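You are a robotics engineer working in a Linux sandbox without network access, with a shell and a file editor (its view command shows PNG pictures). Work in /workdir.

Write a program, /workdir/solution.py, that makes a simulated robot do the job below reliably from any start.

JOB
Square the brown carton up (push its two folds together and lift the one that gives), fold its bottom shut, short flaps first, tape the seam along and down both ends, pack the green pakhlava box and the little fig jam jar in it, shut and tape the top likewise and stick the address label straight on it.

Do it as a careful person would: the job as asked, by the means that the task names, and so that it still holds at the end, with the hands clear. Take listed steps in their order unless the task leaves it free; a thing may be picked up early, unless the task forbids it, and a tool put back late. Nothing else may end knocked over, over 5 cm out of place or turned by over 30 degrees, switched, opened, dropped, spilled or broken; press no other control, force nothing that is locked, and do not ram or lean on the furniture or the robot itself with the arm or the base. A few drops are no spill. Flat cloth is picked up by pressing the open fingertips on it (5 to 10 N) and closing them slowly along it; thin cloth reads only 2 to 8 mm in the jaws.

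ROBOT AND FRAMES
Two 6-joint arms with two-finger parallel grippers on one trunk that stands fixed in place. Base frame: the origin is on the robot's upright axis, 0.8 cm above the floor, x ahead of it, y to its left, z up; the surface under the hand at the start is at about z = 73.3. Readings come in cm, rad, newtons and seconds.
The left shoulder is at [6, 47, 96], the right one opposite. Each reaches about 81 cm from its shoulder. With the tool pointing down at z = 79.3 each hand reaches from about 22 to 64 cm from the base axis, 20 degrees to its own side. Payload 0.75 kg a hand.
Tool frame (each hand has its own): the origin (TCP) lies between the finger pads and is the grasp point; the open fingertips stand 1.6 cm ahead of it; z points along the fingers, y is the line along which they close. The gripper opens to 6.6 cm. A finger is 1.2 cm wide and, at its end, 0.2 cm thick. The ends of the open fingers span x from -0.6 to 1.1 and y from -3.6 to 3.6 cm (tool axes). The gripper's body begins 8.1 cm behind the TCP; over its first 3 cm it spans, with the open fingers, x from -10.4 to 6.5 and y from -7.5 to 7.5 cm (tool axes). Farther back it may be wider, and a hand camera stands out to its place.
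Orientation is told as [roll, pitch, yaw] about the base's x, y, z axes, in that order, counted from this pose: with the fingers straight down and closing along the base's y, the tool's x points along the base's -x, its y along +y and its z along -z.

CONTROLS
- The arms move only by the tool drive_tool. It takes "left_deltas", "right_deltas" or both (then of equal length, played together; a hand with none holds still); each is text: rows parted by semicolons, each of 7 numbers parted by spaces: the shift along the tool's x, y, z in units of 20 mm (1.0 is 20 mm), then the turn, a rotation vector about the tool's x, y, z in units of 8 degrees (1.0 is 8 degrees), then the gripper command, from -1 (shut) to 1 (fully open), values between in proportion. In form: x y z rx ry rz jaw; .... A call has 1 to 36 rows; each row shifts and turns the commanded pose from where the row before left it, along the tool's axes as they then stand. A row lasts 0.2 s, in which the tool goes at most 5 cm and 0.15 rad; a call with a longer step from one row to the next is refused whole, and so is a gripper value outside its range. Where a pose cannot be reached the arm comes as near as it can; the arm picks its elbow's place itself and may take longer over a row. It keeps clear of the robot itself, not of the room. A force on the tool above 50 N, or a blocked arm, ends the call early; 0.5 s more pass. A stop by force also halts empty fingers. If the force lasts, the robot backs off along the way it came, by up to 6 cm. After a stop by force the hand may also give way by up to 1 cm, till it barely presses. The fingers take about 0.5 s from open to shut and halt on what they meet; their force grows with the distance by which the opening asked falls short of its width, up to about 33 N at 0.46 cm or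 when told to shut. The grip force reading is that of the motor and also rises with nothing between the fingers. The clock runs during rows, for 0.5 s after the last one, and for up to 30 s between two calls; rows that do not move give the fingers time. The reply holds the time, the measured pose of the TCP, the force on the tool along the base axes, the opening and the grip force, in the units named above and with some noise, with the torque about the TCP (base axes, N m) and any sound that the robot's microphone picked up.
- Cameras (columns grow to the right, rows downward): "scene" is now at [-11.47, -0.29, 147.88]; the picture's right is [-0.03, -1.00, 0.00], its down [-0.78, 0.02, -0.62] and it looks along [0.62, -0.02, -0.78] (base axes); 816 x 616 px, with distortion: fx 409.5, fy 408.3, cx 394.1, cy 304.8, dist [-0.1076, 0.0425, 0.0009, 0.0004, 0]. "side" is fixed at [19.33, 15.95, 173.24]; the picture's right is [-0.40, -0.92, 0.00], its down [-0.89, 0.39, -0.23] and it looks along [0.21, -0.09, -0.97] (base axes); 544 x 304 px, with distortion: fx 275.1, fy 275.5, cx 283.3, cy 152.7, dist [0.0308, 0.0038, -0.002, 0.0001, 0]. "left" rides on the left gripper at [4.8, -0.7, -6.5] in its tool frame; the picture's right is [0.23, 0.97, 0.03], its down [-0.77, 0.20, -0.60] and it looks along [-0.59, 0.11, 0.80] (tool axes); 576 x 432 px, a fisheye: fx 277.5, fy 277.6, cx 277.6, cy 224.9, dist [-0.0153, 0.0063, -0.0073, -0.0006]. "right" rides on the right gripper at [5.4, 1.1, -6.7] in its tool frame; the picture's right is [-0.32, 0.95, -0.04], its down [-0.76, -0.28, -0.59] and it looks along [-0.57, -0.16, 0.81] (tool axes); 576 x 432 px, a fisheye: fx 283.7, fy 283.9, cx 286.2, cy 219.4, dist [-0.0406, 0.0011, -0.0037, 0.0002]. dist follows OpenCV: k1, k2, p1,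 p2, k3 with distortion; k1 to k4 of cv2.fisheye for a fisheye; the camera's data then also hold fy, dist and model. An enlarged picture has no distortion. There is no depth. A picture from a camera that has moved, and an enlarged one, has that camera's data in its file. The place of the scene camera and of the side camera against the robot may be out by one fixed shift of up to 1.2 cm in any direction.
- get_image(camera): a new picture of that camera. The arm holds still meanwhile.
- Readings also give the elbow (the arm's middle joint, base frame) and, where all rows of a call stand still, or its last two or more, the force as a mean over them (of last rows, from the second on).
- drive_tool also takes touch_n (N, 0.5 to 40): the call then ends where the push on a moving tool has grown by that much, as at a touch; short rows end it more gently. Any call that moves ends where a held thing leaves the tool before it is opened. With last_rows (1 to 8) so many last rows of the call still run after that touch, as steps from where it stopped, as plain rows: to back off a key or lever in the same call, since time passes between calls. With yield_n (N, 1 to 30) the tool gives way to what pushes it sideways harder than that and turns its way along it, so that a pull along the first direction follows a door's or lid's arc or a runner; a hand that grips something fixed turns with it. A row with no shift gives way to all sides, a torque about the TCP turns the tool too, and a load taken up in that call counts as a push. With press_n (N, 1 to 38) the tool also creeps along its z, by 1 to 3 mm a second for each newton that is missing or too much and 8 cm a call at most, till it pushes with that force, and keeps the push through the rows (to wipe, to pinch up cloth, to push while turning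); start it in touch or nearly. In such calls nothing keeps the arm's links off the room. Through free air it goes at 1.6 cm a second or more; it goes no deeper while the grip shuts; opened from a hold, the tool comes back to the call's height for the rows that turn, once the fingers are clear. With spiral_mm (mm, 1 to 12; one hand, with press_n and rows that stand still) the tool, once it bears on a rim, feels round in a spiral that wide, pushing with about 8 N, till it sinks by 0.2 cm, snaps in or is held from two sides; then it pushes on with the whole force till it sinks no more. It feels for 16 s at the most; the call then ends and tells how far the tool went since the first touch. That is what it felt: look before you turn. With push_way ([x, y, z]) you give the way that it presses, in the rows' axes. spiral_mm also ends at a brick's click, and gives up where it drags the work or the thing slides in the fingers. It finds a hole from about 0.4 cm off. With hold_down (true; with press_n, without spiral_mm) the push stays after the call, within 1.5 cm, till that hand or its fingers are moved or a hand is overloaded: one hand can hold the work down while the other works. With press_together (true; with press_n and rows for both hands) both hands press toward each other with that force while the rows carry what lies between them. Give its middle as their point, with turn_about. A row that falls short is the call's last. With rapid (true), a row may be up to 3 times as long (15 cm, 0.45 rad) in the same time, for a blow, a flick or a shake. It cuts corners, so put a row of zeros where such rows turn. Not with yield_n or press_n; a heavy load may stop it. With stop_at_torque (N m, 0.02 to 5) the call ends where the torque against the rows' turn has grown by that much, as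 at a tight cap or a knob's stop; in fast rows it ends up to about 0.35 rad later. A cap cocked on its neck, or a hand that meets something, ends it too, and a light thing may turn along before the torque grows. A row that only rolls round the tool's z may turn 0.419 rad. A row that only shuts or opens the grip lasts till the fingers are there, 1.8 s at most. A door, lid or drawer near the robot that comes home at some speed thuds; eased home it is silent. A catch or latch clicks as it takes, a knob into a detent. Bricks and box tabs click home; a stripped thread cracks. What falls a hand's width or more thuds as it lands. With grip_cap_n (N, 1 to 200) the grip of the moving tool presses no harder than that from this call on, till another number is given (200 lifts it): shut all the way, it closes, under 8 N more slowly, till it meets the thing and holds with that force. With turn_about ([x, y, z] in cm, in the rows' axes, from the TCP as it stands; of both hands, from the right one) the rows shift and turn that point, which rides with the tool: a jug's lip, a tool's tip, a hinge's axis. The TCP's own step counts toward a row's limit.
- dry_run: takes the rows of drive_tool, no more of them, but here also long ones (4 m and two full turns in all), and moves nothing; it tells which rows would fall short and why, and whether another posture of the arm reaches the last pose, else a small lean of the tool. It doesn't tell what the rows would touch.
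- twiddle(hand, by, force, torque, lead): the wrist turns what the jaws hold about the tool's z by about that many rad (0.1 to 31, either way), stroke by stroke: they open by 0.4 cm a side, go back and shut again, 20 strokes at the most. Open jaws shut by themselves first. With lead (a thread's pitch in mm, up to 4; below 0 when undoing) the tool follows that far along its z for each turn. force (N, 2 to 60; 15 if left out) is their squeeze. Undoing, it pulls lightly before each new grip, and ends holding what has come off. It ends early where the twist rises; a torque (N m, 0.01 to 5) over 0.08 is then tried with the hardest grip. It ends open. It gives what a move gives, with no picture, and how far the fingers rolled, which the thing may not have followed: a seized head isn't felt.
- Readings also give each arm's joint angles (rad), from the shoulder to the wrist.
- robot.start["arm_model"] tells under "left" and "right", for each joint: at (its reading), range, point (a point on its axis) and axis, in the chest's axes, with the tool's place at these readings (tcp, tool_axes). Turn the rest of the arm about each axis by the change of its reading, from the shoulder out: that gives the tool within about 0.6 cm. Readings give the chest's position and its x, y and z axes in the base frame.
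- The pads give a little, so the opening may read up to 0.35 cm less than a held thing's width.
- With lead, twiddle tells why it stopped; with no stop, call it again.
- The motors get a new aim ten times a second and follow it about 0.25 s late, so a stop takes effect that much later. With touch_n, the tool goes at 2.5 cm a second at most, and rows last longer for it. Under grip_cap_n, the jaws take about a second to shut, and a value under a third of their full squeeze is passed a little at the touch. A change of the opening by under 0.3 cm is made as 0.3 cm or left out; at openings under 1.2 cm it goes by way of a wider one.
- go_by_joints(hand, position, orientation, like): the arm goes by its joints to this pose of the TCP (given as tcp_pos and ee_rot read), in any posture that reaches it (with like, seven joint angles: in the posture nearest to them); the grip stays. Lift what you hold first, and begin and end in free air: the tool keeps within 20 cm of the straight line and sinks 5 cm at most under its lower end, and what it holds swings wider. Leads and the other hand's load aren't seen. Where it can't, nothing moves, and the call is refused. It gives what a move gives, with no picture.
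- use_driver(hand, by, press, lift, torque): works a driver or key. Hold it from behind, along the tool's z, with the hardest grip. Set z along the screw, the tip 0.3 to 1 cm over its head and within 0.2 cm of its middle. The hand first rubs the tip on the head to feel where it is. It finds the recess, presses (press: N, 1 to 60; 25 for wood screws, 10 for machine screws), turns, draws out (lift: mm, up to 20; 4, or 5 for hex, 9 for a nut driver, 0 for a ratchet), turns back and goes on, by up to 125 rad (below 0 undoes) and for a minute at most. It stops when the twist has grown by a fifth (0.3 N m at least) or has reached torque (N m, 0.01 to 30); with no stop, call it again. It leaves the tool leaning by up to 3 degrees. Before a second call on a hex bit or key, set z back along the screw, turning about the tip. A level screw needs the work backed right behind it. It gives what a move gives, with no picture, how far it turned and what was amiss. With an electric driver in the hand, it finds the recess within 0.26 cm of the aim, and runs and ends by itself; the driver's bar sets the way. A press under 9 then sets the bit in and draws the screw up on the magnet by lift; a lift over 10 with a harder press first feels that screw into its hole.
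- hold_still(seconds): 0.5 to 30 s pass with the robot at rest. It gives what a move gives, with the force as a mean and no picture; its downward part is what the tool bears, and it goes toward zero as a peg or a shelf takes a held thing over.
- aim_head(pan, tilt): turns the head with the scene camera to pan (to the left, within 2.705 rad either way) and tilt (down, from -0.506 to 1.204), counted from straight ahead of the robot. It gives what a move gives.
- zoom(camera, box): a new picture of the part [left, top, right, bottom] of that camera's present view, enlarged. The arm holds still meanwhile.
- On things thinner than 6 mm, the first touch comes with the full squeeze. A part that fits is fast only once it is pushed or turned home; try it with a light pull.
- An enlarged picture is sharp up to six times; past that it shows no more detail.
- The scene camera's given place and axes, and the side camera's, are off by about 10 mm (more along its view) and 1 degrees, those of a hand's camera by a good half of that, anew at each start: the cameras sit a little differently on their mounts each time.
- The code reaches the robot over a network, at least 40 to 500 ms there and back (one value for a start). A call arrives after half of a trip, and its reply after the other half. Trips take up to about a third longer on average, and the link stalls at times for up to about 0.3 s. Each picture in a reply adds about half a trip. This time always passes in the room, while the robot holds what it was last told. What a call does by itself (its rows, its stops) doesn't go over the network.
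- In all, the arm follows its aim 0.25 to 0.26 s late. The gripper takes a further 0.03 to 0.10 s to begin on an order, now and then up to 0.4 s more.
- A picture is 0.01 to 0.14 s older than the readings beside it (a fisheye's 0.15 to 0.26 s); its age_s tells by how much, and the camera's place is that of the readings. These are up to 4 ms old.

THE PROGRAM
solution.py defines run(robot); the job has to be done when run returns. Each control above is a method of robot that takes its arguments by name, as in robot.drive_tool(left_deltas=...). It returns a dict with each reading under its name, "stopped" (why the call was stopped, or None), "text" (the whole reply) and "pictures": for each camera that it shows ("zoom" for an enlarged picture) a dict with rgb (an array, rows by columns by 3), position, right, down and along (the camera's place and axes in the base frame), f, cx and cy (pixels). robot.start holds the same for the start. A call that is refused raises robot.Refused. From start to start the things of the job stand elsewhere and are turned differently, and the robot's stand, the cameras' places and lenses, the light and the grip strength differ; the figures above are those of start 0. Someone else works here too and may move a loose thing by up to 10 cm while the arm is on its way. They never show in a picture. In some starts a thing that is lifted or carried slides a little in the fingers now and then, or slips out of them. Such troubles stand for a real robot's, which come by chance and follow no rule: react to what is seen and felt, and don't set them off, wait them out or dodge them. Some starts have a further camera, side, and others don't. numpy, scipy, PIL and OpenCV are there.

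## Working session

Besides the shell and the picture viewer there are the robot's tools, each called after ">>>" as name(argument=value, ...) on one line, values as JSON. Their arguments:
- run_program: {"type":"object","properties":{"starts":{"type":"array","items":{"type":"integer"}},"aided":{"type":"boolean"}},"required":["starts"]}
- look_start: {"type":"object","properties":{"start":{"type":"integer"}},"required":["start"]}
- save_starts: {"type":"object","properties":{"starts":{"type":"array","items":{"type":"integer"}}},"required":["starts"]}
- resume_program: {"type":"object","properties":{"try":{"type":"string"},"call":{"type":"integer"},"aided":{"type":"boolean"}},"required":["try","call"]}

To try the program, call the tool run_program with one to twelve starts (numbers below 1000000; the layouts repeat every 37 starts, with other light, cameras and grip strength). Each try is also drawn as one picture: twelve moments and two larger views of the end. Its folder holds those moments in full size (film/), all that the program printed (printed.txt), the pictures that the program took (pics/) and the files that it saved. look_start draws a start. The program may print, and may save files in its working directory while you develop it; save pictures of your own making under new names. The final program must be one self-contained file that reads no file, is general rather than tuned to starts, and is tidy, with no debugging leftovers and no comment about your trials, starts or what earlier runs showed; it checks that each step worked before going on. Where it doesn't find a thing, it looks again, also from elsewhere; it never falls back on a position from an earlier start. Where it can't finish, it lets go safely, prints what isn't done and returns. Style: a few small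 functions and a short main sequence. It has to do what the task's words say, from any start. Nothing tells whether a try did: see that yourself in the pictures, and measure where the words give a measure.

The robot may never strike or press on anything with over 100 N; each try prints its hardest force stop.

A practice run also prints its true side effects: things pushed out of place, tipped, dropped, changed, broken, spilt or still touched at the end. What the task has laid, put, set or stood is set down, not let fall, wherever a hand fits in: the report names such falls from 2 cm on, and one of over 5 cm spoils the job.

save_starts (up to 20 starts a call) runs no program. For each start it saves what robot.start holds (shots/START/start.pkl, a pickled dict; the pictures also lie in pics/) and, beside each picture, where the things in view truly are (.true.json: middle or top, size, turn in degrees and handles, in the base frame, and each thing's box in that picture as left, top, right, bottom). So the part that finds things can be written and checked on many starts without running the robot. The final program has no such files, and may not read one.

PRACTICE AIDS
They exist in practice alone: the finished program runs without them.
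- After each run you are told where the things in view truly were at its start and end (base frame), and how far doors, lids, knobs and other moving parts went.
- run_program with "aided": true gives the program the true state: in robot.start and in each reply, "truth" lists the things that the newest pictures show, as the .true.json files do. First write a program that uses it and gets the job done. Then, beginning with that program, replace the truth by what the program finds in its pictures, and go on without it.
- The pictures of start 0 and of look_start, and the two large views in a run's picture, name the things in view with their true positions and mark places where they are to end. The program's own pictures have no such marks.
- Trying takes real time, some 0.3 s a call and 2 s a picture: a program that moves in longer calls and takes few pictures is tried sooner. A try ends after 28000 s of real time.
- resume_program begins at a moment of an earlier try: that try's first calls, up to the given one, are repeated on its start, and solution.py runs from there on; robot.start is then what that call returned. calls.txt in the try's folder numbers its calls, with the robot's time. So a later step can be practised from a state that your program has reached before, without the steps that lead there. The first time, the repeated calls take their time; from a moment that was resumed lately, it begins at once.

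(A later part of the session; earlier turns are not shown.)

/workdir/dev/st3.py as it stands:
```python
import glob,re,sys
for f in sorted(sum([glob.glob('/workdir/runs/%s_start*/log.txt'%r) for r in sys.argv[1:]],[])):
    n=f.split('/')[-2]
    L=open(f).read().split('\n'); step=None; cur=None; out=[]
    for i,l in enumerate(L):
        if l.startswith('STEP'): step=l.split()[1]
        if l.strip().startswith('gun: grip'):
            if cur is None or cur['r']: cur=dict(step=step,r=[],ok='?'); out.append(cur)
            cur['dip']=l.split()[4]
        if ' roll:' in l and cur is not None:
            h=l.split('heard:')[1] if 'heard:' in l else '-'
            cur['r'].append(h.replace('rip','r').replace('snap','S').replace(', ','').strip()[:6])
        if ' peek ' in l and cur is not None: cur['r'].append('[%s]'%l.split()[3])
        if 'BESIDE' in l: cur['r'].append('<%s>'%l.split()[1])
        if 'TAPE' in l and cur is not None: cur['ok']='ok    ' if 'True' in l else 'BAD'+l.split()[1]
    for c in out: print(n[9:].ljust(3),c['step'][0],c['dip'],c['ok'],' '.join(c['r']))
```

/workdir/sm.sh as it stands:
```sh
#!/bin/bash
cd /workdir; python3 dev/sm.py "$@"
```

>>> run_program(starts=[134,21,164,124,150,149,151,156,160,167], aided=true)

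```text
start 134: the program ran to its end; ended at 1749 s after 632 calls; force stops 0; side effects: none; picture: runs/123_start134/film.png
truly, at the start (base frame, cm): brown carton middle [38.2, -12.2, 74.4], turned -86.0 degrees; green pakhlava box middle [39.5, 27.7, 76.0], turned 5.0 degrees; brown carton inside top [33.8, -12.5, 82.1], turned -86.0 degrees; little fig jam jar middle [42.4, 11.6, 76.7], turned -65.0 degrees; address label middle [59.6, 16.9, 81.8], turned -68.0 degrees; brown carton left bottom flap middle [29.5, -9.3, 75.1], turned to 0.0 degrees (shut 90.0, open 0.0); brown carton front bottom flap middle [29.4, -12.8, 74.4], turned to 0.0 degrees (shut 90.0, open 0.0); brown carton left wall middle [38.0, -8.7, 75.1], turned to 2.0 degrees (shut 90.0, open 0.0); brown carton back bottom flap middle [30.5, -27.8, 75.4], turned to 0.0 degrees (shut 90.0, open 0.0); brown carton left top flap middle [46.4, -8.0, 75.1], turned to 0.0 degrees (shut 90.0, open 0.0); brown carton front top flap middle [47.1, -11.5, 74.4], turned to 0.0 degrees (shut 90.0, open 0.0); brown carton back wall middle [39.3, -27.1, 75.4], turned to 178.0 degrees (shut 90.0, open 0.0); label feeder middle [62.0, 17.8, 78.0], turned -68.0 degrees; brown carton back top flap middle [48.2, -26.4, 75.4], turned to 0.0 degrees (shut 90.0, open 0.0)
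truly, at the end (base frame, cm): brown carton middle [47.0, -8.0, 79.5], turned -55.0 degrees; green pakhlava box middle [39.0, -10.2, 76.6], turned -55.0 degrees; brown carton inside top [40.7, -12.4, 75.1], turned -55.0 degrees; little fig jam jar middle [44.5, -18.0, 77.4], turned 1.0 degrees; address label middle [42.7, -12.2, 84.8], turned -144.0 degrees; brown carton right top flap middle [44.9, -18.4, 84.2], turned to 90.0 degrees (shut 90.0, open 0.0); red tape gun middle [44.4, -49.0, 77.2], turned 22.0 degrees; brown carton right wall middle [47.0, -21.6, 79.5], turned to 90.1 degrees (shut 90.0, open 0.0); brown carton back top flap middle [37.5, -14.6, 84.6], turned to 90.2 degrees (shut 90.0, open 0.0); brown carton back wall middle [34.3, -16.8, 79.5], turned to 89.9 degrees (shut 90.0, open 0.0); brown carton front top flap middle [43.8, -10.2, 84.6], turned to 90.3 degrees (shut 90.0, open 0.0); label feeder middle [62.0, 17.8, 78.0], turned -68.0 degrees; brown carton left top flap middle [36.4, -6.4, 84.2], turned to 90.0 degrees (shut 90.0, open 0.0); brown carton back bottom flap middle [37.5, -14.6, 74.4], turned to 90.0 degrees (shut 90.0, open 0.0); brown carton front bottom flap middle [43.8, -10.2, 74.4], turned to 90.0 degrees (shut 90.0, open 0.0); brown carton left wall middle [34.2, -3.2, 79.5], turned to 90.1 degrees (shut 90.0, open 0.0)
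truly, parts that move: brown carton left bottom flap turns from 90 (shut) to 0 (open) degrees: 0 at the start, 0 to 115.6 on the way, 89.7 at the end; brown carton front bottom flap turns from 90 (shut) to 0 (open) degrees: 0 at the start, -0.7 to 90.3 on the way, 90 at the end; brown carton left wall turns from 90 (shut) to 0 (open) degrees: 2 at the start, 2 to 135 on the way, 90.1 at the end; brown carton back bottom flap turns from 90 (shut) to 0 (open) degrees: 0 at the start, -0.9 to 90.3 on the way, 90 at the end; brown carton left top flap turns from 90 (shut) to 0 (open) degrees: 0 at the start, -0.1 to 117.8 on the way, 90 at the end; brown carton front top flap turns from 90 (shut) to 0 (open) degrees: 0 at the start, -39.9 to 90.3 on the way, 90.3 at the end; brown carton back wall turns from 90 (shut) to 0 (open) degrees: 178 at the start, 45 to 178 on the way, 89.9 at the end; brown carton back top flap turns from 90 (shut) to 0 (open) degrees: 0 at the start, -33.8 to 90.3 on the way, 90.2 at the end

start 21: the program ran to its end; ended at 1048 s after 422 calls; force stops 0; side effects: none; picture: runs/123_start21/film.png
truly, at the start (base frame, cm): brown carton middle [47.4, -15.6, 74.0], turned -106.0 degrees; green pakhlava box middle [37.4, 21.2, 75.6], turned -1.0 degrees; brown carton inside top [43.1, -14.4, 81.7], turned -106.0 degrees; little fig jam jar middle [35.3, 10.2, 76.4], turned -99.0 degrees; address label middle [56.9, 21.5, 81.4], turned -91.0 degrees; brown carton back bottom flap middle [34.7, -27.6, 75.0], turned to 0.0 degrees (shut 90.0, open 0.0); brown carton front bottom flap middle [38.8, -13.1, 74.0], turned to 0.0 degrees (shut 90.0, open 0.0); brown carton left bottom flap middle [40.2, -9.9, 74.7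], turned to 0.0 degrees (shut 90.0, open 0.0); brown carton back wall middle [43.3, -30.0, 75.0], turned to 178.0 degrees (shut 90.0, open 0.0); brown carton left wall middle [48.4, -12.2, 74.7], turned to 2.0 degrees (shut 90.0, open 0.0); label feeder middle [59.5, 21.4, 77.6], turned -91.0 degrees; brown carton back top flap middle [51.8, -32.4, 75.0], turned to 0.0 degrees (shut 90.0, open 0.0); brown carton front top flap middle [55.9, -18.0, 74.0], turned to 0.0 degrees (shut 90.0, open 0.0); brown carton left top flap middle [56.5, -14.5, 74.7], turned to 0.0 degrees (shut 90.0, open 0.0)
truly, at the end (base frame, cm): brown carton middle [49.5, -9.8, 79.1], turned -60.0 degrees; green pakhlava box middle [41.2, -10.0, 76.3], turned -60.0 degrees; brown carton inside top [42.8, -13.7, 74.7], turned -60.0 degrees; little fig jam jar middle [46.8, -19.6, 77.2], turned -115.0 degrees; address label middle [45.7, -12.7, 84.4], turned -148.0 degrees; brown carton right top flap middle [46.5, -20.1, 83.8], turned to 90.0 degrees (shut 90.0, open 0.0); brown carton back top flap middle [39.5, -15.6, 84.2], turned to 90.2 degrees (shut 90.0, open 0.0); brown carton right wall middle [48.5, -23.4, 79.1], turned to 89.9 degrees (shut 90.0, open 0.0); brown carton back wall middle [36.2, -17.6, 79.1], turned to 90.1 degrees (shut 90.0, open 0.0); label feeder middle [59.5, 21.4, 77.6], turned -91.0 degrees; brown carton front top flap middle [46.2, -11.7, 84.2], turned to 90.3 degrees (shut 90.0, open 0.0); red tape gun middle [53.8, -55.1, 76.8], turned -1.0 degrees; brown carton left top flap middle [39.1, -7.3, 83.8], turned to 90.0 degrees (shut 90.0, open 0.0); brown carton back bottom flap middle [39.5, -15.6, 74.0], turned to 90.0 degrees (shut 90.0, open 0.0);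 brown carton front bottom flap middle [46.2, -11.7, 74.0], turned to 90.0 degrees (shut 90.0, open 0.0); brown carton left wall middle [37.2, -4.0, 79.1], turned to 89.9 degrees (shut 90.0, open 0.0)
truly, parts that move: brown carton back bottom flap turns from 90 (shut) to 0 (open) degrees: 0 at the start, -3.5 to 90.3 on the way, 90 at the end; brown carton front bottom flap turns from 90 (shut) to 0 (open) degrees: 0 at the start, -4.2 to 90.3 on the way, 90 at the end; brown carton left bottom flap turns from 90 (shut) to 0 (open) degrees: 0 at the start, 0 to 117.4 on the way, 89.7 at the end; brown carton back wall turns from 90 (shut) to 0 (open) degrees: 178 at the start, 45 to 178 on the way, 90.1 at the end; brown carton left wall turns from 90 (shut) to 0 (open) degrees: 2 at the start, 2 to 135 on the way, 89.9 at the end; brown carton back top flap turns from 90 (shut) to 0 (open) degrees: 0 at the start, -33.5 to 90.3 on the way, 90.2 at the end; brown carton front top flap turns from 90 (shut) to 0 (open) degrees: 0 at the start, -42.6 to 90.3 on the way, 90.3 at the end; brown carton left top flap turns from 90 (shut) to 0 (open) degrees: 0 at the start, 0 to 116.2 on the way, 90 at the end

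start 164: the program ran to its end; ended at 1050 s after 418 calls; force stops 0; side effects: none; picture: runs/123_start164/film.png
truly, at the start (base frame, cm): brown carton middle [36.6, -17.8, 75.1], turned -86.0 degrees; green pakhlava box middle [38.4, 21.7, 76.7], turned -22.0 degrees; brown carton inside top [32.1, -18.2, 82.8], turned -86.0 degrees; little fig jam jar middle [36.1, 7.7, 77.5], turned -101.0 degrees; address label middle [52.0, 14.7, 82.5], turned -96.0 degrees; brown carton left wall middle [36.3, -14.3, 75.8], turned to 2.0 degrees (shut 90.0, open 0.0); brown carton left bottom flap middle [27.9, -15.0, 75.8], turned to 0.0 degrees (shut 90.0, open 0.0); brown carton back wall middle [37.7, -32.8, 76.1], turned to 178.0 degrees (shut 90.0, open 0.0); brown carton front bottom flap middle [27.7, -18.5, 75.1], turned to 0.0 degrees (shut 90.0, open 0.0); brown carton left top flap middle [44.8, -13.7, 75.8], turned to 0.0 degrees (shut 90.0, open 0.0); brown carton front top flap middle [45.4, -17.2, 75.1], turned to 0.0 degrees (shut 90.0, open 0.0); label feeder middle [54.6, 14.4, 78.7], turned -96.0 degrees; brown carton back bottom flap middle [28.9, -33.5, 76.1], turned to 0.0 degrees (shut 90.0, open 0.0); brown carton back top flap middle [46.6, -32.1, 76.1], turned to 0.0 degrees (shut 90.0, open 0.0); red tape gun middle [39.6, -53.8, 77.9], turned 61.0 degrees; carton leaflet middle [72.2, -20.8, 88.2], turned -96.0 degrees
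truly, at the end (base frame, cm): brown carton middle [46.0, -5.8, 80.2], turned -54.0 degrees; green pakhlava box middle [38.1, -7.6, 77.4], turned -54.0 degrees; brown carton inside top [39.8, -10.4, 75.8], turned -54.0 degrees; little fig jam jar middle [44.1, -16.1, 78.2], turned -126.0 degrees; address label middle [42.1, -9.1, 85.5], turned -143.0 degrees; brown carton right top flap middle [44.2, -16.3, 84.9], turned to 90.0 degrees (shut 90.0, open 0.0); red tape gun middle [39.4, -53.6, 77.9], turned 62.0 degrees; brown carton right wall middle [46.4, -19.4, 80.2], turned to 89.8 degrees (shut 90.0, open 0.0); brown carton back top flap middle [36.7, -12.7, 85.3], turned to 90.2 degrees (shut 90.0, open 0.0); label feeder middle [54.5, 14.4, 78.7], turned -96.0 degrees; brown carton back wall middle [33.6, -14.9, 80.2], turned to 90.2 degrees (shut 90.0, open 0.0); brown carton front top flap middle [43.0, -8.1, 85.3], turned to 90.3 degrees (shut 90.0, open 0.0); brown carton left top flap middle [35.5, -4.4, 84.9], turned to 90.0 degrees (shut 90.0, open 0.0); brown carton back bottom flap middle [36.7, -12.7, 75.1], turned to 90.0 degrees (shut 90.0, open 0.0); carton leaflet middle [72.2, -20.8, 88.2], turned -96.0 degrees; brown carton left wall middle [33.2, -1.3, 80.2], turned to 89.8 degrees (shut 90.0, open 0.0)
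truly, parts that move: brown carton left wall turns from 90 (shut) to 0 (open) degrees: 2 at the start, 2 to 135 on the way, 89.8 at the end; brown carton left bottom flap turns from 90 (shut) to 0 (open) degrees: 0 at the start, 0 to 114.4 on the way, 89.7 at the end; brown carton back wall turns from 90 (shut) to 0 (open) degrees: 178 at the start, 45 to 178 on the way, 90.2 at the end; brown carton front bottom flap turns from 90 (shut) to 0 (open) degrees: 0 at the start, -4.3 to 90.3 on the way, 90 at the end; brown carton left top flap turns from 90 (shut) to 0 (open) degrees: 0 at the start, 0 to 116.7 on the way, 90 at the end; brown carton front top flap turns from 90 (shut) to 0 (open) degrees: 0 at the start, -38.5 to 90.3 on the way, 90.3 at the end; brown carton back bottom flap turns from 90 (shut) to 0 (open) degrees: 0 at the start, -2.4 to 90.3 on the way, 90 at the end; brown carton back top flap turns from 90 (shut) to 0 (open) degrees: 0 at the start, -32.8 to 90.3 on the way, 90.2 at the end

start 124: the program ran to its end; ended at 1130 s after 477 calls; force stops 0; side effects: none; picture: runs/123_start124/film.png
truly, at the start (base frame, cm): brown carton middle [47.1, -12.5, 74.9], turned -80.0 degrees; green pakhlava box middle [45.2, 28.7, 76.5], turned -8.0 degrees; brown carton inside top [42.7, -13.3, 82.6], turned -80.0 degrees; little fig jam jar middle [46.3, 12.4, 77.3], turned -119.0 degrees; address label middle [58.4, 23.8, 82.2], turned -89.0 degrees; brown carton left bottom flap middle [38.1, -10.6, 75.6], turned to 0.0 degrees (shut 90.0, open 0.0); brown carton front bottom flap middle [38.4, -14.1, 74.9], turned to 0.0 degrees (shut 90.0, open 0.0); brown carton left wall middle [46.5, -9.1, 75.6], turned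 to 2.0 degrees (shut 90.0, open 0.0); brown carton back bottom flap middle [41.0, -28.9, 75.8], turned to 0.0 degrees (shut 90.0, open 0.0); brown carton left top flap middle [54.9, -7.6, 75.6], turned to 0.0 degrees (shut 90.0, open 0.0); brown carton front top flap middle [55.9, -11.0, 74.9], turned to 0.0 degrees (shut 90.0, open 0.0); brown carton back wall middle [49.8, -27.3, 75.8], turned to 178.0 degrees (shut 90.0, open 0.0); brown carton back top flap middle [58.5, -25.7, 75.8], turned to 0.0 degrees (shut 90.0, open 0.0); label feeder middle [61.0, 23.8, 78.5], turned -89.0 degrees
truly, at the end (base frame, cm): brown carton middle [49.9, -8.8, 80.0], turned -58.0 degrees; green pakhlava box middle [41.8, -9.1, 77.2], turned -58.0 degrees; brown carton inside top [43.4, -12.8, 75.5], turned -58.0 degrees; little fig jam jar middle [47.7, -19.2, 78.0], turned -28.0 degrees; address label middle [45.6, -12.1, 85.3], turned -148.0 degrees; brown carton right top flap middle [47.2, -19.0, 84.6], turned to 90.0 degrees (shut 90.0, open 0.0); brown carton back top flap middle [40.0, -14.7, 85.0], turned to 90.2 degrees (shut 90.0, open 0.0); brown carton right wall middle [49.2, -22.3, 80.0], turned to 90.3 degrees (shut 90.0, open 0.0); brown carton back wall middle [36.8, -16.7, 80.0], turned to 89.7 degrees (shut 90.0, open 0.0); brown carton front top flap middle [46.7, -10.8, 85.0], turned to 90.3 degrees (shut 90.0, open 0.0); label feeder middle [61.0, 23.8, 78.5], turned -89.0 degrees; red tape gun middle [55.8, -51.8, 77.6], turned -14.0 degrees; brown carton left top flap middle [39.5, -6.5, 84.6], turned to 90.0 degrees (shut 90.0, open 0.0); brown carton back bottom flap middle [40.0, -14.7, 74.9], turned to 90.0 degrees (shut 90.0, open 0.0); brown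 carton front bottom flap middle [46.7, -10.8, 74.9], turned to 90.0 degrees (shut 90.0, open 0.0); brown carton left wall middle [37.5, -3.2, 80.0], turned to 90.3 degrees (shut 90.0, open 0.0)
truly, parts that move: brown carton left bottom flap turns from 90 (shut) to 0 (open) degrees: 0 at the start, 0 to 113.1 on the way, 89.7 at the end; brown carton front bottom flap turns from 90 (shut) to 0 (open) degrees: 0 at the start, -11.4 to 90.3 on the way, 90 at the end; brown carton left wall turns from 90 (shut) to 0 (open) degrees: 2 at the start, 2 to 135 on the way, 90.3 at the end; brown carton back bottom flap turns from 90 (shut) to 0 (open) degrees: 0 at the start, -12.4 to 90.3 on the way, 90 at the end; brown carton left top flap turns from 90 (shut) to 0 (open) degrees: 0 at the start, 0 to 117.4 on the way, 90 at the end; brown carton front top flap turns from 90 (shut) to 0 (open) degrees: 0 at the start, -40.4 to 90.3 on the way, 90.3 at the end; brown carton back wall turns from 90 (shut) to 0 (open) degrees: 178 at the start, 45 to 178 on the way, 89.7 at the end; brown carton back top flap turns from 90 (shut) to 0 (open) degrees: 0 at the start, -35.6 to 90.3 on the way, 90.2 at the end

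start 150: the program ran to its end; ended at 1021 s after 432 calls; force stops 0; side effects: none; picture: runs/123_start150/film.png
truly, at the start (base frame, cm): brown carton middle [42.3, -3.1, 74.9], turned -74.0 degrees; green pakhlava box middle [35.7, 37.5, 76.3], turned -2.0 degrees; brown carton inside top [38.0, -4.3, 82.6], turned -74.0 degrees; little fig jam jar middle [34.0, 23.0, 77.2], turned -85.0 degrees; address label middle [51.8, 31.6, 82.3], turned -87.0 degrees; brown carton left bottom flap middle [33.1, -2.1, 75.6], turned to 0.0 degrees (shut 90.0, open 0.0); brown carton front bottom flap middle [33.7, -5.6, 74.9], turned to 0.0 degrees (shut 90.0, open 0.0); brown carton left wall middle [41.3, 0.3, 75.6], turned to 2.0 degrees (shut 90.0, open 0.0); brown carton back bottom flap middle [38.0, -20.0, 75.8], turned to 0.0 degrees (shut 90.0, open 0.0); brown carton back wall middle [46.5, -17.5, 75.8], turned to 178.0 degrees (shut 90.0, open 0.0); brown carton left top flap middle [49.4, 2.7, 75.6], turned to 0.0 degrees (shut 90.0, open 0.0); brown carton front top flap middle [50.8, -0.6, 74.9], turned to 0.0 degrees (shut 90.0, open 0.0); label feeder middle [54.4, 31.8, 78.5], turned -87.0 degrees; brown carton back top flap middle [55.0, -15.0, 75.8], turned to 0.0 degrees (shut 90.0, open 0.0); red tape gun middle [50.8, -37.0, 77.6], turned -1.0 degrees
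truly, at the end (base frame, cm): brown carton middle [44.3, -4.7, 80.0], turned -55.0 degrees; green pakhlava box middle [36.1, -5.8, 77.0], turned -55.0 degrees; brown carton inside top [38.0, -9.1, 75.5], turned -55.0 degrees; little fig jam jar middle [42.4, -14.6, 77.9], turned -96.0 degrees; address label middle [40.7, -7.9, 85.3], turned -145.0 degrees; red tape gun middle [50.7, -37.1, 77.6], turned -1.0 degrees; label feeder middle [54.4, 31.8, 78.5], turned -87.0 degrees; brown carton right top flap middle [42.2, -15.1, 84.7], turned to 90.0 degrees (shut 90.0, open 0.0); brown carton right wall middle [44.3, -18.3, 80.0], turned to 90.0 degrees (shut 90.0, open 0.0); brown carton back top flap middle [34.8, -11.3, 85.0], turned to 90.2 degrees (shut 90.0, open 0.0); brown carton back wall middle [31.6, -13.4, 80.0], turned to 90.0 degrees (shut 90.0, open 0.0); brown carton front top flap middle [41.1, -6.9, 85.0], turned to 90.3 degrees (shut 90.0, open 0.0); brown carton left top flap middle [33.7, -3.0, 84.7], turned to 90.0 degrees (shut 90.0, open 0.0); brown carton left wall middle [31.5, 0.1, 80.0], turned to 90.0 degrees (shut 90.0, open 0.0); brown carton back bottom flap middle [34.8, -11.3, 74.9], turned to 90.0 degrees (shut 90.0, open 0.0)
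truly, parts that move: brown carton left bottom flap turns from 90 (shut) to 0 (open) degrees: 0 at the start, 0 to 114.4 on the way, 89.7 at the end; brown carton front bottom flap turns from 90 (shut) to 0 (open) degrees: 0 at the start, -3.7 to 90.3 on the way, 90 at the end; brown carton left wall turns from 90 (shut) to 0 (open) degrees: 2 at the start, 2 to 135 on the way, 90 at the end; brown carton back bottom flap turns from 90 (shut) to 0 (open) degrees: 0 at the start, -2.9 to 90.3 on the way, 90 at the end; brown carton back wall turns from 90 (shut) to 0 (open) degrees: 178 at the start, 45 to 178 on the way, 90 at the end; brown carton left top flap turns from 90 (shut) to 0 (open) degrees: 0 at the start, 0 to 118.3 on the way, 90 at the end; brown carton front top flap turns from 90 (shut) to 0 (open) degrees: 0 at the start, -42.7 to 90.3 on the way, 90.3 at the end; brown carton back top flap turns from 90 (shut) to 0 (open) degrees: 0 at the start, -34.6 to 90.3 on the way, 90.2 at the end

start 149: the program ran to its end; ended at 1000 s after 420 calls; force stops 0; side effects: none; picture: runs/123_start149/film.png
truly, at the start (base frame, cm): brown carton middle [42.8, -10.7, 73.9], turned -57.0 degrees; green pakhlava box middle [35.9, 30.3, 75.5], turned 13.0 degrees; brown carton inside top [39.1, -13.1, 81.6], turned -57.0 degrees; little fig jam jar middle [33.2, 11.1, 76.3], turned -67.0 degrees; address label middle [51.0, 21.1, 81.3], turned -85.0 degrees; label feeder middle [53.6, 21.4, 77.5], turned -85.0 degrees; brown carton left bottom flap middle [33.8, -12.4, 74.6], turned to 0.0 degrees (shut 90.0, open 0.0); brown carton front bottom flap middle [35.4, -15.6, 73.9], turned to 0.0 degrees (shut 90.0, open 0.0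); brown carton left wall middle [40.9, -7.7, 74.6], turned to 2.0 degrees (shut 90.0, open 0.0); brown carton left top flap middle [48.0, -3.1, 74.6], turned to 0.0 degrees (shut 90.0, open 0.0); brown carton back bottom flap middle [43.6, -28.1, 74.8], turned to 0.0 degrees (shut 90.0, open 0.0); brown carton front top flap middle [50.2, -5.8, 73.9], turned to 0.0 degrees (shut 90.0, open 0.0); brown carton back wall middle [51.1, -23.2, 74.8], turned to 178.0 degrees (shut 90.0, open 0.0); brown carton back top flap middle [58.5, -18.3, 74.8], turned to 0.0 degrees (shut 90.0, open 0.0)
truly, at the end (base frame, cm): brown carton middle [48.7, -9.6, 79.0], turned -56.0 degrees; green pakhlava box middle [40.6, -10.9, 76.2], turned -56.0 degrees; brown carton inside top [42.3, -13.9, 74.5], turned -56.0 degrees; little fig jam jar middle [46.4, -19.4, 77.0], turned -60.0 degrees; address label middle [44.7, -13.1, 84.2], turned -145.0 degrees; brown carton right top flap middle [46.4, -20.1, 83.7], turned to 90.0 degrees (shut 90.0, open 0.0); brown carton back top flap middle [39.1, -16.1, 84.0], turned to 90.2 degrees (shut 90.0, open 0.0); brown carton right wall middle [48.6, -23.2, 79.0], turned to 89.8 degrees (shut 90.0, open 0.0); label feeder middle [53.6, 21.4, 77.5], turned -85.0 degrees; brown carton back wall middle [36.0, -18.2, 79.0], turned to 90.2 degrees (shut 90.0, open 0.0); red tape gun middle [55.8, -45.3, 76.6], turned -25.0 degrees; brown carton front top flap middle [45.5, -11.8, 84.0], turned to 90.3 degrees (shut 90.0, open 0.0); brown carton left top flap middle [38.2, -7.8, 83.7], turned to 90.0 degrees (shut 90.0, open 0.0); brown carton back bottom flap middle [39.1, -16.1, 73.9], turned to 90.0 degrees (shut 90.0, open 0.0); brown carton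 front bottom flap middle [45.5, -11.8, 73.9], turned to 90.0 degrees (shut 90.0, open 0.0); brown carton left wall middle [36.1, -4.7, 79.0], turned to 89.8 degrees (shut 90.0, open 0.0)
truly, parts that move: brown carton left bottom flap turns from 90 (shut) to 0 (open) degrees: 0 at the start, 0 to 115.7 on the way, 89.7 at the end; brown carton front bottom flap turns from 90 (shut) to 0 (open) degrees: 0 at the start, -1.6 to 90.3 on the way, 90 at the end; brown carton left wall turns from 90 (shut) to 0 (open) degrees: 2 at the start, 2 to 135 on the way, 89.8 at the end; brown carton left top flap turns from 90 (shut) to 0 (open) degrees: 0 at the start, 0 to 115.9 on the way, 90 at the end; brown carton back bottom flap turns from 90 (shut) to 0 (open) degrees: 0 at the start, -1 to 90.3 on the way, 90 at the end; brown carton front top flap turns from 90 (shut) to 0 (open) degrees: 0 at the start, -38.6 to 90.3 on the way, 90.3 at the end; brown carton back wall turns from 90 (shut) to 0 (open) degrees: 178 at the start, 45 to 178 on the way, 90.2 at the end; brown carton back top flap turns from 90 (shut) to 0 (open) degrees: 0 at the start, -32.3 to 90.3 on the way, 90.2 at the end

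start 151: the program ran to its end; ended at 1144 s after 429 calls; force stops 0; side effects: none; picture: runs/123_start151/film.png
truly, at the start (base frame, cm): brown carton middle [39.1, -11.7, 74.3], turned -72.0 degrees; green pakhlava box middle [34.1, 31.5, 75.9], turned -30.0 degrees; brown carton inside top [34.8, -13.1, 82.0], turned -72.0 degrees; little fig jam jar middle [32.5, 20.8, 76.7], turned -97.0 degrees; address label middle [51.8, 21.5, 81.7], turned -56.0 degrees; brown carton left wall middle [38.0, -8.4, 75.0], turned to 2.0 degrees (shut 90.0, open 0.0); brown carton front bottom flap middle [30.6, -14.4, 74.3], turned to 0.0 degrees (shut 90.0, open 0.0); brown carton left bottom flap middle [29.9, -10.9, 75.0], turned to 0.0 degrees (shut 90.0, open 0.0); label feeder middle [54.0, 22.9, 77.9], turned -56.0 degrees; brown carton back wall middle [43.6, -26.0, 75.2], turned to 178.0 degrees (shut 90.0, open 0.0); brown carton front top flap middle [47.5, -9.0, 74.3], turned to 0.0 degrees (shut 90.0, open 0.0); brown carton left top flap middle [46.1, -5.8, 75.0], turned to 0.0 degrees (shut 90.0, open 0.0); brown carton back bottom flap middle [35.2, -28.7, 75.2], turned to 0.0 degrees (shut 90.0, open 0.0); brown carton back top flap middle [52.1, -23.3, 75.2], turned to 0.0 degrees (shut 90.0, open 0.0); carton leaflet middle [76.1, -9.2, 87.4], turned -89.0 degrees; red tape gun middle [52.0, -48.6, 77.1], turned 36.0 degrees
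truly, at the end (base frame, cm): brown carton middle [49.3, -7.2, 79.4], turned -55.0 degrees; green pakhlava box middle [41.3, -8.8, 76.6], turned -55.0 degrees; brown carton inside top [43.1, -11.5, 74.9], turned -55.0 degrees; little fig jam jar middle [47.3, -17.2, 77.4], turned -112.0 degrees; address label middle [45.3, -10.8, 84.7], turned -145.0 degrees; brown carton right top flap middle [47.3, -17.6, 84.1], turned to 90.0 degrees (shut 90.0, open 0.0); label feeder middle [54.0, 22.9, 77.9], turned -56.0 degrees; brown carton back top flap middle [39.9, -13.8, 84.4], turned to 90.2 degrees (shut 90.0, open 0.0); red tape gun middle [51.8, -48.5, 77.1], turned 36.0 degrees; brown carton right wall middle [49.5, -20.7, 79.4], turned to 89.8 degrees (shut 90.0, open 0.0); brown carton back wall middle [36.8, -16.0, 79.4], turned to 90.2 degrees (shut 90.0, open 0.0); brown carton front top flap middle [46.2, -9.3, 84.4], turned to 90.3 degrees (shut 90.0, open 0.0); brown carton left top flap middle [38.8, -5.5, 84.1], turned to 90.0 degrees (shut 90.0, open 0.0); brown carton back bottom flap middle [39.9, -13.8, 74.3], turned to 90.0 degrees (shut 90.0, open 0.0); brown carton front bottom flap middle [46.2, -9.3, 74.3], turned to 90.0 degrees (shut 90.0, open 0.0); brown carton left wall middle [36.6, -2.4, 79.4], turned to 89.8 degrees (shut 90.0, open 0.0)
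truly, parts that move: brown carton left wall turns from 90 (shut) to 0 (open) degrees: 2 at the start, 2 to 135 on the way, 89.8 at the end; brown carton front bottom flap turns from 90 (shut) to 0 (open) degrees: 0 at the start, -7 to 90.3 on the way, 90 at the end; brown carton left bottom flap turns from 90 (shut) to 0 (open) degrees: 0 at the start, 0 to 115.8 on the way, 89.7 at the end; brown carton back wall turns from 90 (shut) to 0 (open) degrees: 178 at the start, 45 to 178 on the way, 90.2 at the end; brown carton front top flap turns from 90 (shut) to 0 (open) degrees: 0 at the start, -44.6 to 90.3 on the way, 90.3 at the end; brown carton left top flap turns from 90 (shut) to 0 (open) degrees: 0 at the start, 0 to 115.3 on the way, 90 at the end; brown carton back bottom flap turns from 90 (shut) to 0 (open) degrees: 0 at the start, -4.4 to 90.3 on the way, 90 at the end; brown carton back top flap turns from 90 (shut) to 0 (open) degrees: 0 at the start, -33.9 to 90.3 on the way, 90.2 at the end

start 156: the program ran to its end; ended at 1351 s after 517 calls; force stops 0; side effects: none; picture: runs/123_start156/film.png
truly, at the start (base frame, cm): brown carton middle [39.8, -3.8, 74.9], turned -88.0 degrees; green pakhlava box middle [36.9, 37.9, 76.3], turned 15.0 degrees; brown carton inside top [35.3, -4.0, 82.6], turned -88.0 degrees; little fig jam jar middle [32.2, 27.2, 77.4], turned -66.0 degrees; address label middle [50.0, 28.7, 82.3], turned -108.0 degrees; brown carton left bottom flap middle [31.1, -0.6, 75.6], turned to 0.0 degrees (shut 90.0, open 0.0); brown carton left wall middle [39.6, -0.3, 75.6], turned to 2.0 degrees (shut 90.0, open 0.0); brown carton front bottom flap middle [30.9, -4.1, 74.9], turned to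 0.0 degrees (shut 90.0, open 0.0); brown carton left top flap middle [48.1, 0.0, 75.6], turned to 0.0 degrees (shut 90.0, open 0.0); brown carton front top flap middle [48.6, -3.5, 74.9], turned to 0.0 degrees (shut 90.0, open 0.0); brown carton back bottom flap middle [31.4, -19.1, 75.8], turned to 0.0 degrees (shut 90.0, open 0.0); brown carton back wall middle [40.3, -18.8, 75.8], turned to 178.0 degrees (shut 90.0, open 0.0); label feeder middle [52.5, 27.9, 78.5], turned -108.0 degrees; brown carton back top flap middle [49.2, -18.4, 75.8], turned to 0.0 degrees (shut 90.0, open 0.0); carton leaflet middle [74.1, -2.1, 88.0], turned -82.0 degrees; red tape gun middle [43.3, -40.4, 77.6], turned 52.0 degrees
truly, at the end (base frame, cm): brown carton middle [45.5, -5.3, 80.0], turned -52.0 degrees; green pakhlava box middle [37.6, -7.5, 77.0], turned -52.0 degrees; brown carton inside top [39.4, -10.0, 75.5], turned -52.0 degrees; little fig jam jar middle [43.6, -15.3, 78.1], turned 17.0 degrees; address label middle [41.8, -9.2, 85.3], turned -143.0 degrees; red tape gun middle [43.1, -40.3, 77.6], turned 52.0 degrees; label feeder middle [52.5, 27.9, 78.5], turned -108.0 degrees; brown carton right top flap middle [43.9, -15.8, 84.7], turned to 90.0 degrees (shut 90.0, open 0.0); brown carton right wall middle [46.2, -18.9, 80.0], turned to 90.0 degrees (shut 90.0, open 0.0); brown carton back top flap middle [36.3, -12.4, 85.0], turned to 90.2 degrees (shut 90.0, open 0.0); brown carton back wall middle [33.3, -14.7, 80.0], turned to 90.0 degrees (shut 90.0, open 0.0); brown carton front top flap middle [42.5, -7.7, 85.0], turned to 90.3 degrees (shut 90.0, open 0.0); brown carton left top flap middle [34.9, -4.2, 84.7], turned to 90.0 degrees (shut 90.0,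 open 0.0); brown carton left wall middle [32.5, -1.2, 80.0], turned to 90.0 degrees (shut 90.0, open 0.0); brown carton back bottom flap middle [36.3, -12.4, 74.9], turned to 90.0 degrees (shut 90.0, open 0.0)
truly, parts that move: brown carton left bottom flap turns from 90 (shut) to 0 (open) degrees: 0 at the start, 0 to 115.9 on the way, 89.7 at the end; brown carton left wall turns from 90 (shut) to 0 (open) degrees: 2 at the start, 2 to 135 on the way, 90 at the end; brown carton front bottom flap turns from 90 (shut) to 0 (open) degrees: 0 at the start, -1.6 to 90.3 on the way, 90 at the end; brown carton left top flap turns from 90 (shut) to 0 (open) degrees: 0 at the start, 0 to 117.8 on the way, 90 at the end; brown carton front top flap turns from 90 (shut) to 0 (open) degrees: 0 at the start, -40.7 to 90.3 on the way, 90.3 at the end; brown carton back bottom flap turns from 90 (shut) to 0 (open) degrees: 0 at the start, -1.5 to 90.3 on the way, 90 at the end; brown carton back wall turns from 90 (shut) to 0 (open) degrees: 178 at the start, 45 to 178 on the way, 90 at the end; brown carton back top flap turns from 90 (shut) to 0 (open) degrees: 0 at the start, -34.2 to 90.3 on the way, 90.2 at the end

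start 160: the program ran to its end; ended at 1217 s after 436 calls; force stops 0; side effects: none; picture: runs/123_start160/film.png
truly, at the start (base frame, cm): brown carton middle [42.4, 1.2, 74.7], turned -101.0 degrees; green pakhlava box middle [36.1, 36.3, 76.1], turned 7.0 degrees; brown carton inside top [38.0, 2.1, 82.3], turned -101.0 degrees; little fig jam jar middle [35.5, 25.7, 77.1], turned -91.0 degrees; address label middle [51.5, 33.2, 82.0], turned -89.0 degrees; brown carton back bottom flap middle [30.8, -11.8, 75.6], turned to 0.0 degrees (shut 90.0, open 0.0); label feeder middle [54.1, 33.2, 78.2], turned -89.0 degrees; brown carton front bottom flap middle [33.7, 3.0, 74.7], turned to 0.0 degrees (shut 90.0, open 0.0); brown carton left bottom flap middle [34.7, 6.3, 75.3], turned to 0.0 degrees (shut 90.0, open 0.0); brown carton back wall middle [39.5, -13.5, 75.6], turned to 178.0 degrees (shut 90.0, open 0.0); brown carton left wall middle [43.1, 4.7, 75.3], turned to 2.0 degrees (shut 90.0, open 0.0); brown carton back top flap middle [48.2, -15.2, 75.6], turned to 0.0 degrees (shut 90.0, open 0.0); brown carton front top flap middle [51.1, -0.5, 74.7], turned to 0.0 degrees (shut 90.0, open 0.0); brown carton left top flap middle [51.4, 3.0, 75.3], turned to 0.0 degrees (shut 90.0, open 0.0)
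truly, at the end (base frame, cm): brown carton middle [49.9, -8.7, 79.7], turned -55.0 degrees; green pakhlava box middle [41.8, -10.3, 76.8], turned -55.0 degrees; brown carton inside top [43.6, -13.1, 75.3], turned -55.0 degrees; little fig jam jar middle [48.0, -18.6, 77.8], turned -115.0 degrees; address label middle [46.1, -12.1, 85.0], turned -144.0 degrees; brown carton right top flap middle [47.9, -19.2, 84.4], turned to 90.0 degrees (shut 90.0, open 0.0); red tape gun middle [46.7, -35.0, 77.4], turned -6.0 degrees; brown carton back top flap middle [40.5, -15.4, 84.8], turned to 90.2 degrees (shut 90.0, open 0.0); label feeder middle [54.1, 33.2, 78.2], turned -89.0 degrees; brown carton right wall middle [50.1, -22.3, 79.7], turned to 89.8 degrees (shut 90.0, open 0.0); brown carton back wall middle [37.3, -17.6, 79.7], turned to 90.2 degrees (shut 90.0, open 0.0); brown carton front top flap middle [46.7, -10.9, 84.8], turned to 90.3 degrees (shut 90.0, open 0.0); brown carton left top flap middle [39.3, -7.1, 84.4], turned to 90.0 degrees (shut 90.0, open 0.0); brown carton back bottom flap middle [40.5, -15.4, 74.7], turned to 90.0 degrees (shut 90.0, open 0.0); brown carton front bottom flap middle [46.7, -10.9, 74.7], turned to 90.0 degrees (shut 90.0, open 0.0); brown carton left wall middle [37.1, -4.0, 79.7], turned to 89.8 degrees (shut 90.0, open 0.0)
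truly, parts that move: brown carton back bottom flap turns from 90 (shut) to 0 (open) degrees: 0 at the start, -0.8 to 90.3 on the way, 90 at the end; brown carton front bottom flap turns from 90 (shut) to 0 (open) degrees: 0 at the start, -1.3 to 90.3 on the way, 90 at the end; brown carton left bottom flap turns from 90 (shut) to 0 (open) degrees: 0 at the start, 0 to 115 on the way, 89.7 at the end; brown carton back wall turns from 90 (shut) to 0 (open) degrees: 178 at the start, 45 to 178 on the way, 90.2 at the end; brown carton left wall turns from 90 (shut) to 0 (open) degrees: 2 at the start, 2 to 135 on the way, 89.8 at the end; brown carton back top flap turns from 90 (shut) to 0 (open) degrees: 0 at the start, -32.4 to 90.3 on the way, 90.2 at the end; brown carton front top flap turns from 90 (shut) to 0 (open) degrees: 0 at the start, -41.2 to 90.3 on the way, 90.3 at the end; brown carton left top flap turns from 90 (shut) to 0 (open) degrees: 0 at the start, 0 to 117.9 on the way, 90 at the end

start 167: the program ran to its end; ended at 986 s after 408 calls; force stops 0; side effects: none; picture: runs/123_start167/film.png
truly, at the start (base frame, cm): brown carton middle [35.8, -1.9, 73.4], turned -77.0 degrees; green pakhlava box middle [32.8, 35.6, 74.9], turned -9.0 degrees; brown carton inside top [31.4, -2.9, 81.1], turned -77.0 degrees; little fig jam jar middle [37.6, 24.9, 75.8], turned -67.0 degrees; address label middle [49.4, 33.5, 80.7], turned -84.0 degrees; label feeder middle [51.9, 33.7, 77.0], turned -84.0 degrees; brown carton left bottom flap middle [26.7, -0.4, 74.1], turned to 0.0 degrees (shut 90.0, open 0.0); brown carton front bottom flap middle [27.1, -3.9, 73.4], turned to 0.0 degrees (shut 90.0, open 0.0);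 brown carton left wall middle [35.0, 1.5, 74.1], turned to 2.0 degrees (shut 90.0, open 0.0); brown carton back bottom flap middle [30.5, -18.5, 74.3], turned to 0.0 degrees (shut 90.0, open 0.0); brown carton left top flap middle [43.3, 3.5, 74.1], turned to 0.0 degrees (shut 90.0, open 0.0); brown carton back wall middle [39.2, -16.5, 74.3], turned to 178.0 degrees (shut 90.0, open 0.0); brown carton front top flap middle [44.4, 0.1, 73.4], turned to 0.0 degrees (shut 90.0, open 0.0); brown carton back top flap middle [47.8, -14.5, 74.3], turned to 0.0 degrees (shut 90.0, open 0.0)
truly, at the end (base frame, cm): brown carton middle [49.6, -8.6, 78.5], turned -54.0 degrees; green pakhlava box middle [41.2, -9.8, 75.6], turned -55.0 degrees; brown carton inside top [43.3, -13.1, 74.0], turned -54.0 degrees; little fig jam jar middle [47.3, -18.6, 76.5], turned -152.0 degrees; address label middle [44.6, -11.8, 83.7], turned -145.0 degrees; brown carton right top flap middle [47.6, -19.0, 83.1], turned to 90.0 degrees (shut 90.0, open 0.0); red tape gun middle [45.5, -35.9, 76.1], turned -3.0 degrees; label feeder middle [51.9, 33.7, 77.0], turned -84.0 degrees; brown carton back top flap middle [40.1, -15.3, 83.5], turned to 90.2 degrees (shut 90.0, open 0.0); brown carton right wall middle [49.8, -22.2, 78.5], turned to 90.2 degrees (shut 90.0, open 0.0); brown carton back wall middle [37.0, -17.5, 78.5], turned to 89.8 degrees (shut 90.0, open 0.0); brown carton front top flap middle [46.5, -10.8, 83.5], turned to 90.3 degrees (shut 90.0, open 0.0); brown carton left top flap middle [39.0, -7.1, 83.1], turned to 90.0 degrees (shut 90.0, open 0.0); brown carton back bottom flap middle [40.1, -15.3, 73.4], turned to 90.0 degrees (shut 90.0, open 0.0); brown carton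 front bottom flap middle [46.5, -10.8, 73.4], turned to 90.0 degrees (shut 90.0, open 0.0); brown carton left wall middle [36.8, -3.9, 78.5], turned to 90.2 degrees (shut 90.0, open 0.0)
truly, parts that move: brown carton left bottom flap turns from 90 (shut) to 0 (open) degrees: 0 at the start, 0 to 112.9 on the way, 89.7 at the end; brown carton front bottom flap turns from 90 (shut) to 0 (open) degrees: 0 at the start, -0.1 to 90.3 on the way, 90 at the end; brown carton left wall turns from 90 (shut) to 0 (open) degrees: 2 at the start, 2 to 135 on the way, 90.2 at the end; brown carton back bottom flap turns from 90 (shut) to 0 (open) degrees: 0 at the start, -0.9 to 90.3 on the way, 90 at the end; brown carton left top flap turns from 90 (shut) to 0 (open) degrees: 0 at the start, 0 to 116.4 on the way, 90 at the end; brown carton back wall turns from 90 (shut) to 0 (open) degrees: 178 at the start, 45 to 178 on the way, 89.8 at the end; brown carton front top flap turns from 90 (shut) to 0 (open) degrees: 0 at the start, -38.1 to 90.3 on the way, 90.3 at the end; brown carton back top flap turns from 90 (shut) to 0 (open) degrees: 0 at the start, -33.5 to 90.3 on the way, 90.2 at the end
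```

```bash
cd /workdir; ./sm.sh 123 | grep -v "^   views\|^   moved" | sed 's/ work .*| q/ q/' | cut -c1-330; python3 dev/st3.py 123 | sed 's/\[12\.[0-9],/[/g; s/\[-1[23]\.[0-9],/[/g'
```

```text
== 123_start21 q b1.64 j1.78 l1.54 g1.06 c0.89 tape 0.2 err b0.4 j0.9 l1.0 g1.1 c4.8
    LABEL -0.4,0.4,0.1 0.99; press: DONE 421 t=1045
== 123_start124 q b1.66 j1.07 l1.18 g0.93 c0.99 tape 0.23 err b1.2 j1.0 l1.2 g1.3 c5.2
    bshort: RETRY something jams under the left hand; no tape at -10; ttape: RETRY the tape does not cover the seam; LABEL 0.2,0.5,-0.4 0.99; press: DONE 476 t=1128
== 123_start134 q b1.65 j1.03 l1.46 g1.22 c0.8 tape 0.18 err b1.0 j1.1 l1.6 g0.9 c5.6
    btape: RETRY stopped in row 3 (right hand): the held thing left the tool; btape: RETRY the tape gun did not come to lie in its place; btape: RETRY the fingers missed the tape gun's handle; btape: RETRY the fingers missed the tape gun's handle; btape: RETRY the fingers missed the tape gun's handle; btape: RETRY stopped in row
== 123_start149 q b1.68 j1.35 l1.59 g0.98 c1.02 tape 0.22 err b0.6 j0.4 l0.5 g0.9 c4.3
    LABEL 0.2,0.5,0.7 0.98; press: DONE 419 t=997
== 123_start150 q b1.64 j1.46 l1.51 g1.15 c0.72 tape 0.22 err b1.1 j0.9 l0.9 g0.9 c5.2
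    bshort: RETRY something jams under the left hand; LABEL -0.5,0.4,-0.6 1.00; press: DONE 431 t=1019
== 123_start151 q b1.72 j1.28 l1.32 g1.19 c1.0 tape 0.17 err b0.5 j0.5 l1.1 g0.6 c5.1
    jar: RETRY stopped in row 12 (left hand): the held thing left the tool; LABEL 0.3,0.4,-0.5 0.95; press: DONE 428 t=1140
== 123_start156 q b1.68 j1.82 l1.58 g0.86 c0.74 tape 0.2 err b0.7 j0.5 l0.8 g1.2 c5.1
    no tape at -11; btape: RETRY the tape does not run down both ends; no tape at -11; ttape: RETRY the tape does not run down both ends; LABEL 0.1,0.6,-0.8 0.95; press: DONE 516 t=1347
== 123_start160 q b1.68 j1.72 l1.48 g0.97 c0.94 tape 0.21 err b0.4 j0.6 l0.8 g1.0 c5.6
    square: RETRY the carton did not open; LABEL -0.1,0.3,-0.3 0.91; press: DONE 435 t=1213
== 123_start164 q b1.69 j1.39 l1.57 g1.08 c1.0 tape 0.2 err b0.4 j0.7 l0.9 g1.1 c5.2
    LABEL 0.0,0.1,0.1 0.90; press: DONE 417 t=1047
== 123_start167 q b1.71 j1.48 l1.46 g1.06 c0.8 tape 0.24 err b1.0 j1.2 l1.6 g1.8 c5.6
    LABEL 0.8,-0.4,-1.3 0.95; press: DONE 407 t=983
124 b 58 ok     r [-0.5,-4.0] r [0.2,-1.5] rrr r [3.1,0.3,1.3] <0.4> rrrr [-8.2,-0.2,1.3] <-0.3> rr [0.4,-1.2] r [0.2,-3.5] r S -
124 t 59 BAD-10 r [-0.2,-4.4] r [-0.1,-2.0] rrr r [6.5,-0.8,1.5] <-0.4> rrr [-7.2,-0.2,1.4] <-0.1> Sr [0.9,-1.4] rr [0.6,-4.4] SrSrS -
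124 t 68 ok     r [-0.4,-4.0] r [0.1,-1.2] rr rr [1.9,-0.2,1.4] <-0.0> rrrr [-8.2,-0.7,1.4] <-0.6> rr [0.6,-1.5] r [0.6,-3.4] r S -
134 b 74 ? r [-0.7,-3.7] r [-0.1,-1.0] rrr rr [2.4,-0.1,1.3] <-0.0> rrrr [-7.7,-1.0,1.3] <-0.5> rr [-1.0,-1.2] rr [-1.0,-3.8] - S -
134 b 19 ? - - - - <0.0> - <0.0> - - - - - - - - -
134 b 75 ok     r [0.7,-3.8] r [1.2,-1.0] rrr rr [2.0,0.5,1.3] <0.7> rrrr [-8.0,-0.7,1.3] <-0.4> rr [-0.5,-1.5] r [-0.6,-3.7] r S -
134 t 73 ok     r [-0.7,-4.1] r [-0.3,-1.2] rr rr [2.0,0.0,1.4] <0.3> rrr [-8.7,-1.3,1.3] <-0.7> rr [-0.1,-1.5] rr [-0.5,-4.4] - S -
149 b 49 ok     - [-0.2,-4.4] rr [-0.2,-1.8] r rr [4.4,0.8,1.3] <0.7> rrrr [-7.9,0.7,1.2] <0.3> rr [-0.6,-1.2] rr [-0.9,-4.3] - S -
149 t 70 ok     - [0.1,-4.2] rr [1.1,-1.3] rr rr [3.5,0.7,1.3] <0.8> rrrr [-7.6,-0.3,1.4] <-0.3> rr [1.1,-1.0] r [0.9,-3.7] r S -
150 b 74 ok     - [0.9,-3.9] rr [1.4,-1.0] rr rr [2.4,0.3,1.3] <0.3> rrr [-8.3,0.3,1.2] <-0.1> rr [0.6,-1.5] r [0.3,-3.7] rr S -
150 t 74 ok     - [0.2,-4.0] rr [0.3,-1.3] rr rr [2.5,0.2,1.4] <0.3> rrrr [-8.1,-1.2,1.4] <-0.9> rr [0.4,-1.6] r [0.3,-3.6] r S -
151 b 75 ok     r [-0.1,-3.6] r [-0.0,-0.8] rr rr [2.8,0.1,1.3] <0.0> rrrr [-8.1,-0.1,1.3] <-0.0> rr [-0.4,-1.5] rr [-0.3,-4.1] - S -
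151 t 74 ok     r [-0.4,-3.8] r [0.3,-0.9] rr rr [2.5,0.0,1.4] <0.3> rrrrr [-9.1,-0.5,1.3] <0.2> r [-1.0,-1.2] rr [-1.0,-4.0] - S -
156 b 40 BAD-11 - [0.2,-4.0] rr [0.2,-1.0] rr rr [3.0,0.4,1.3] <0.1> rrrr [-8.1,-0.3,1.2] <-0.3> rr [0.1,-0.7] - [-0.1,-0.9] - - - S -
156 b 39 ok     r [-0.0,-3.9] r [-0.0,-1.1] rr rr [2.4,-0.1,1.3] <-0.0> rrrr [-8.1,-0.2,1.3] <-0.3> rr [0.3,-1.1] rr [-0.2,-4.5] S -
156 t 40 BAD-11 - [-0.5,-4.2] rr [-0.2,-1.4] rr rr [2.9,0.4,1.4] <0.6> rrrr [-7.9,-0.6,1.4] <-0.4> rr [-0.7,-0.7] - [-0.7,-0.8] - - - S -
156 t 64 ok     r [0.3,-3.9] r [1.0,-1.1] rr rr [1.8,0.3,1.4] <0.4> rrr [-8.6,-0.9,1.5] <-0.8> rr [0.1,-1.4] r [0.1,-3.5] r S -
160 b 70 ok     - [-0.2,-3.6] rr [-0.1,-0.9] rrr rrr [2.4,0.1,1.4] <0.3> rrrr [-8.6,-0.2,1.4] <-0.3> rr [0.3,-1.2] r [0.3,-3.8] r S -
160 t 42 ok     - [0.3,-4.6] rr [0.1,-1.7] rr rr [3.6,0.6,1.4] <0.8> rrrr [-7.9,-0.3,1.5] <-0.1> rr [-0.4,-1.0] rr [-0.8,-4.0] - S -
164 b 64 ok     r [0.1,-3.9] r [-0.2,-1.5] rr rr [2.8,0.6,1.4] <0.4> rrrr [-8.0,-0.8,1.2] <0.0> rr [-0.8,-1.7] rr [-1.0,-4.2] S -
164 t 63 ok     - [0.1,-3.7] rr [0.2,-1.1] rr r [2.1,0.6,1.5] <0.7> rrr [-8.5,-0.9,1.4] <-0.7> rr [-0.4,-1.6] rr [-0.5,-4.0] - S -
167 b 41 ok     - [-0.0,-4.4] r [0.1,-1.9] rrr rr [3.5,0.2,1.3] <0.3> rrrr [-7.7,-0.2,1.2] <-0.4> rr [0.5,-0.9] rr [-0.5,-4.2] S -
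167 t 40 ok     r [0.2,-4.5] r [-0.2,-2.1] rrr rr [3.4,0.4,1.4] <0.6> rrrr [-8.1,-0.4,1.3] <-0.3> rr [-0.4,-0.8] - [-0.3,-0.8] rS -
21  b 67 ok     r [-0.5,-3.4] r [-0.4,-0.9] rrr r [2.6,0.2,1.3] <-0.1> rrrr [-8.1,-0.8,1.2] <-0.7> rr [-0.1,-2.1] r [-0.0,-4.1] - S -
21  t 38 ok     r [-0.8,-3.5] r [-0.8,-0.8] rr rr [2.4,-0.7,1.4] <-0.6> rrrr [-8.4,-0.4,1.5] <-0.2> rr [0.1,-1.3] rr [-0.5,-4.4] S -
```

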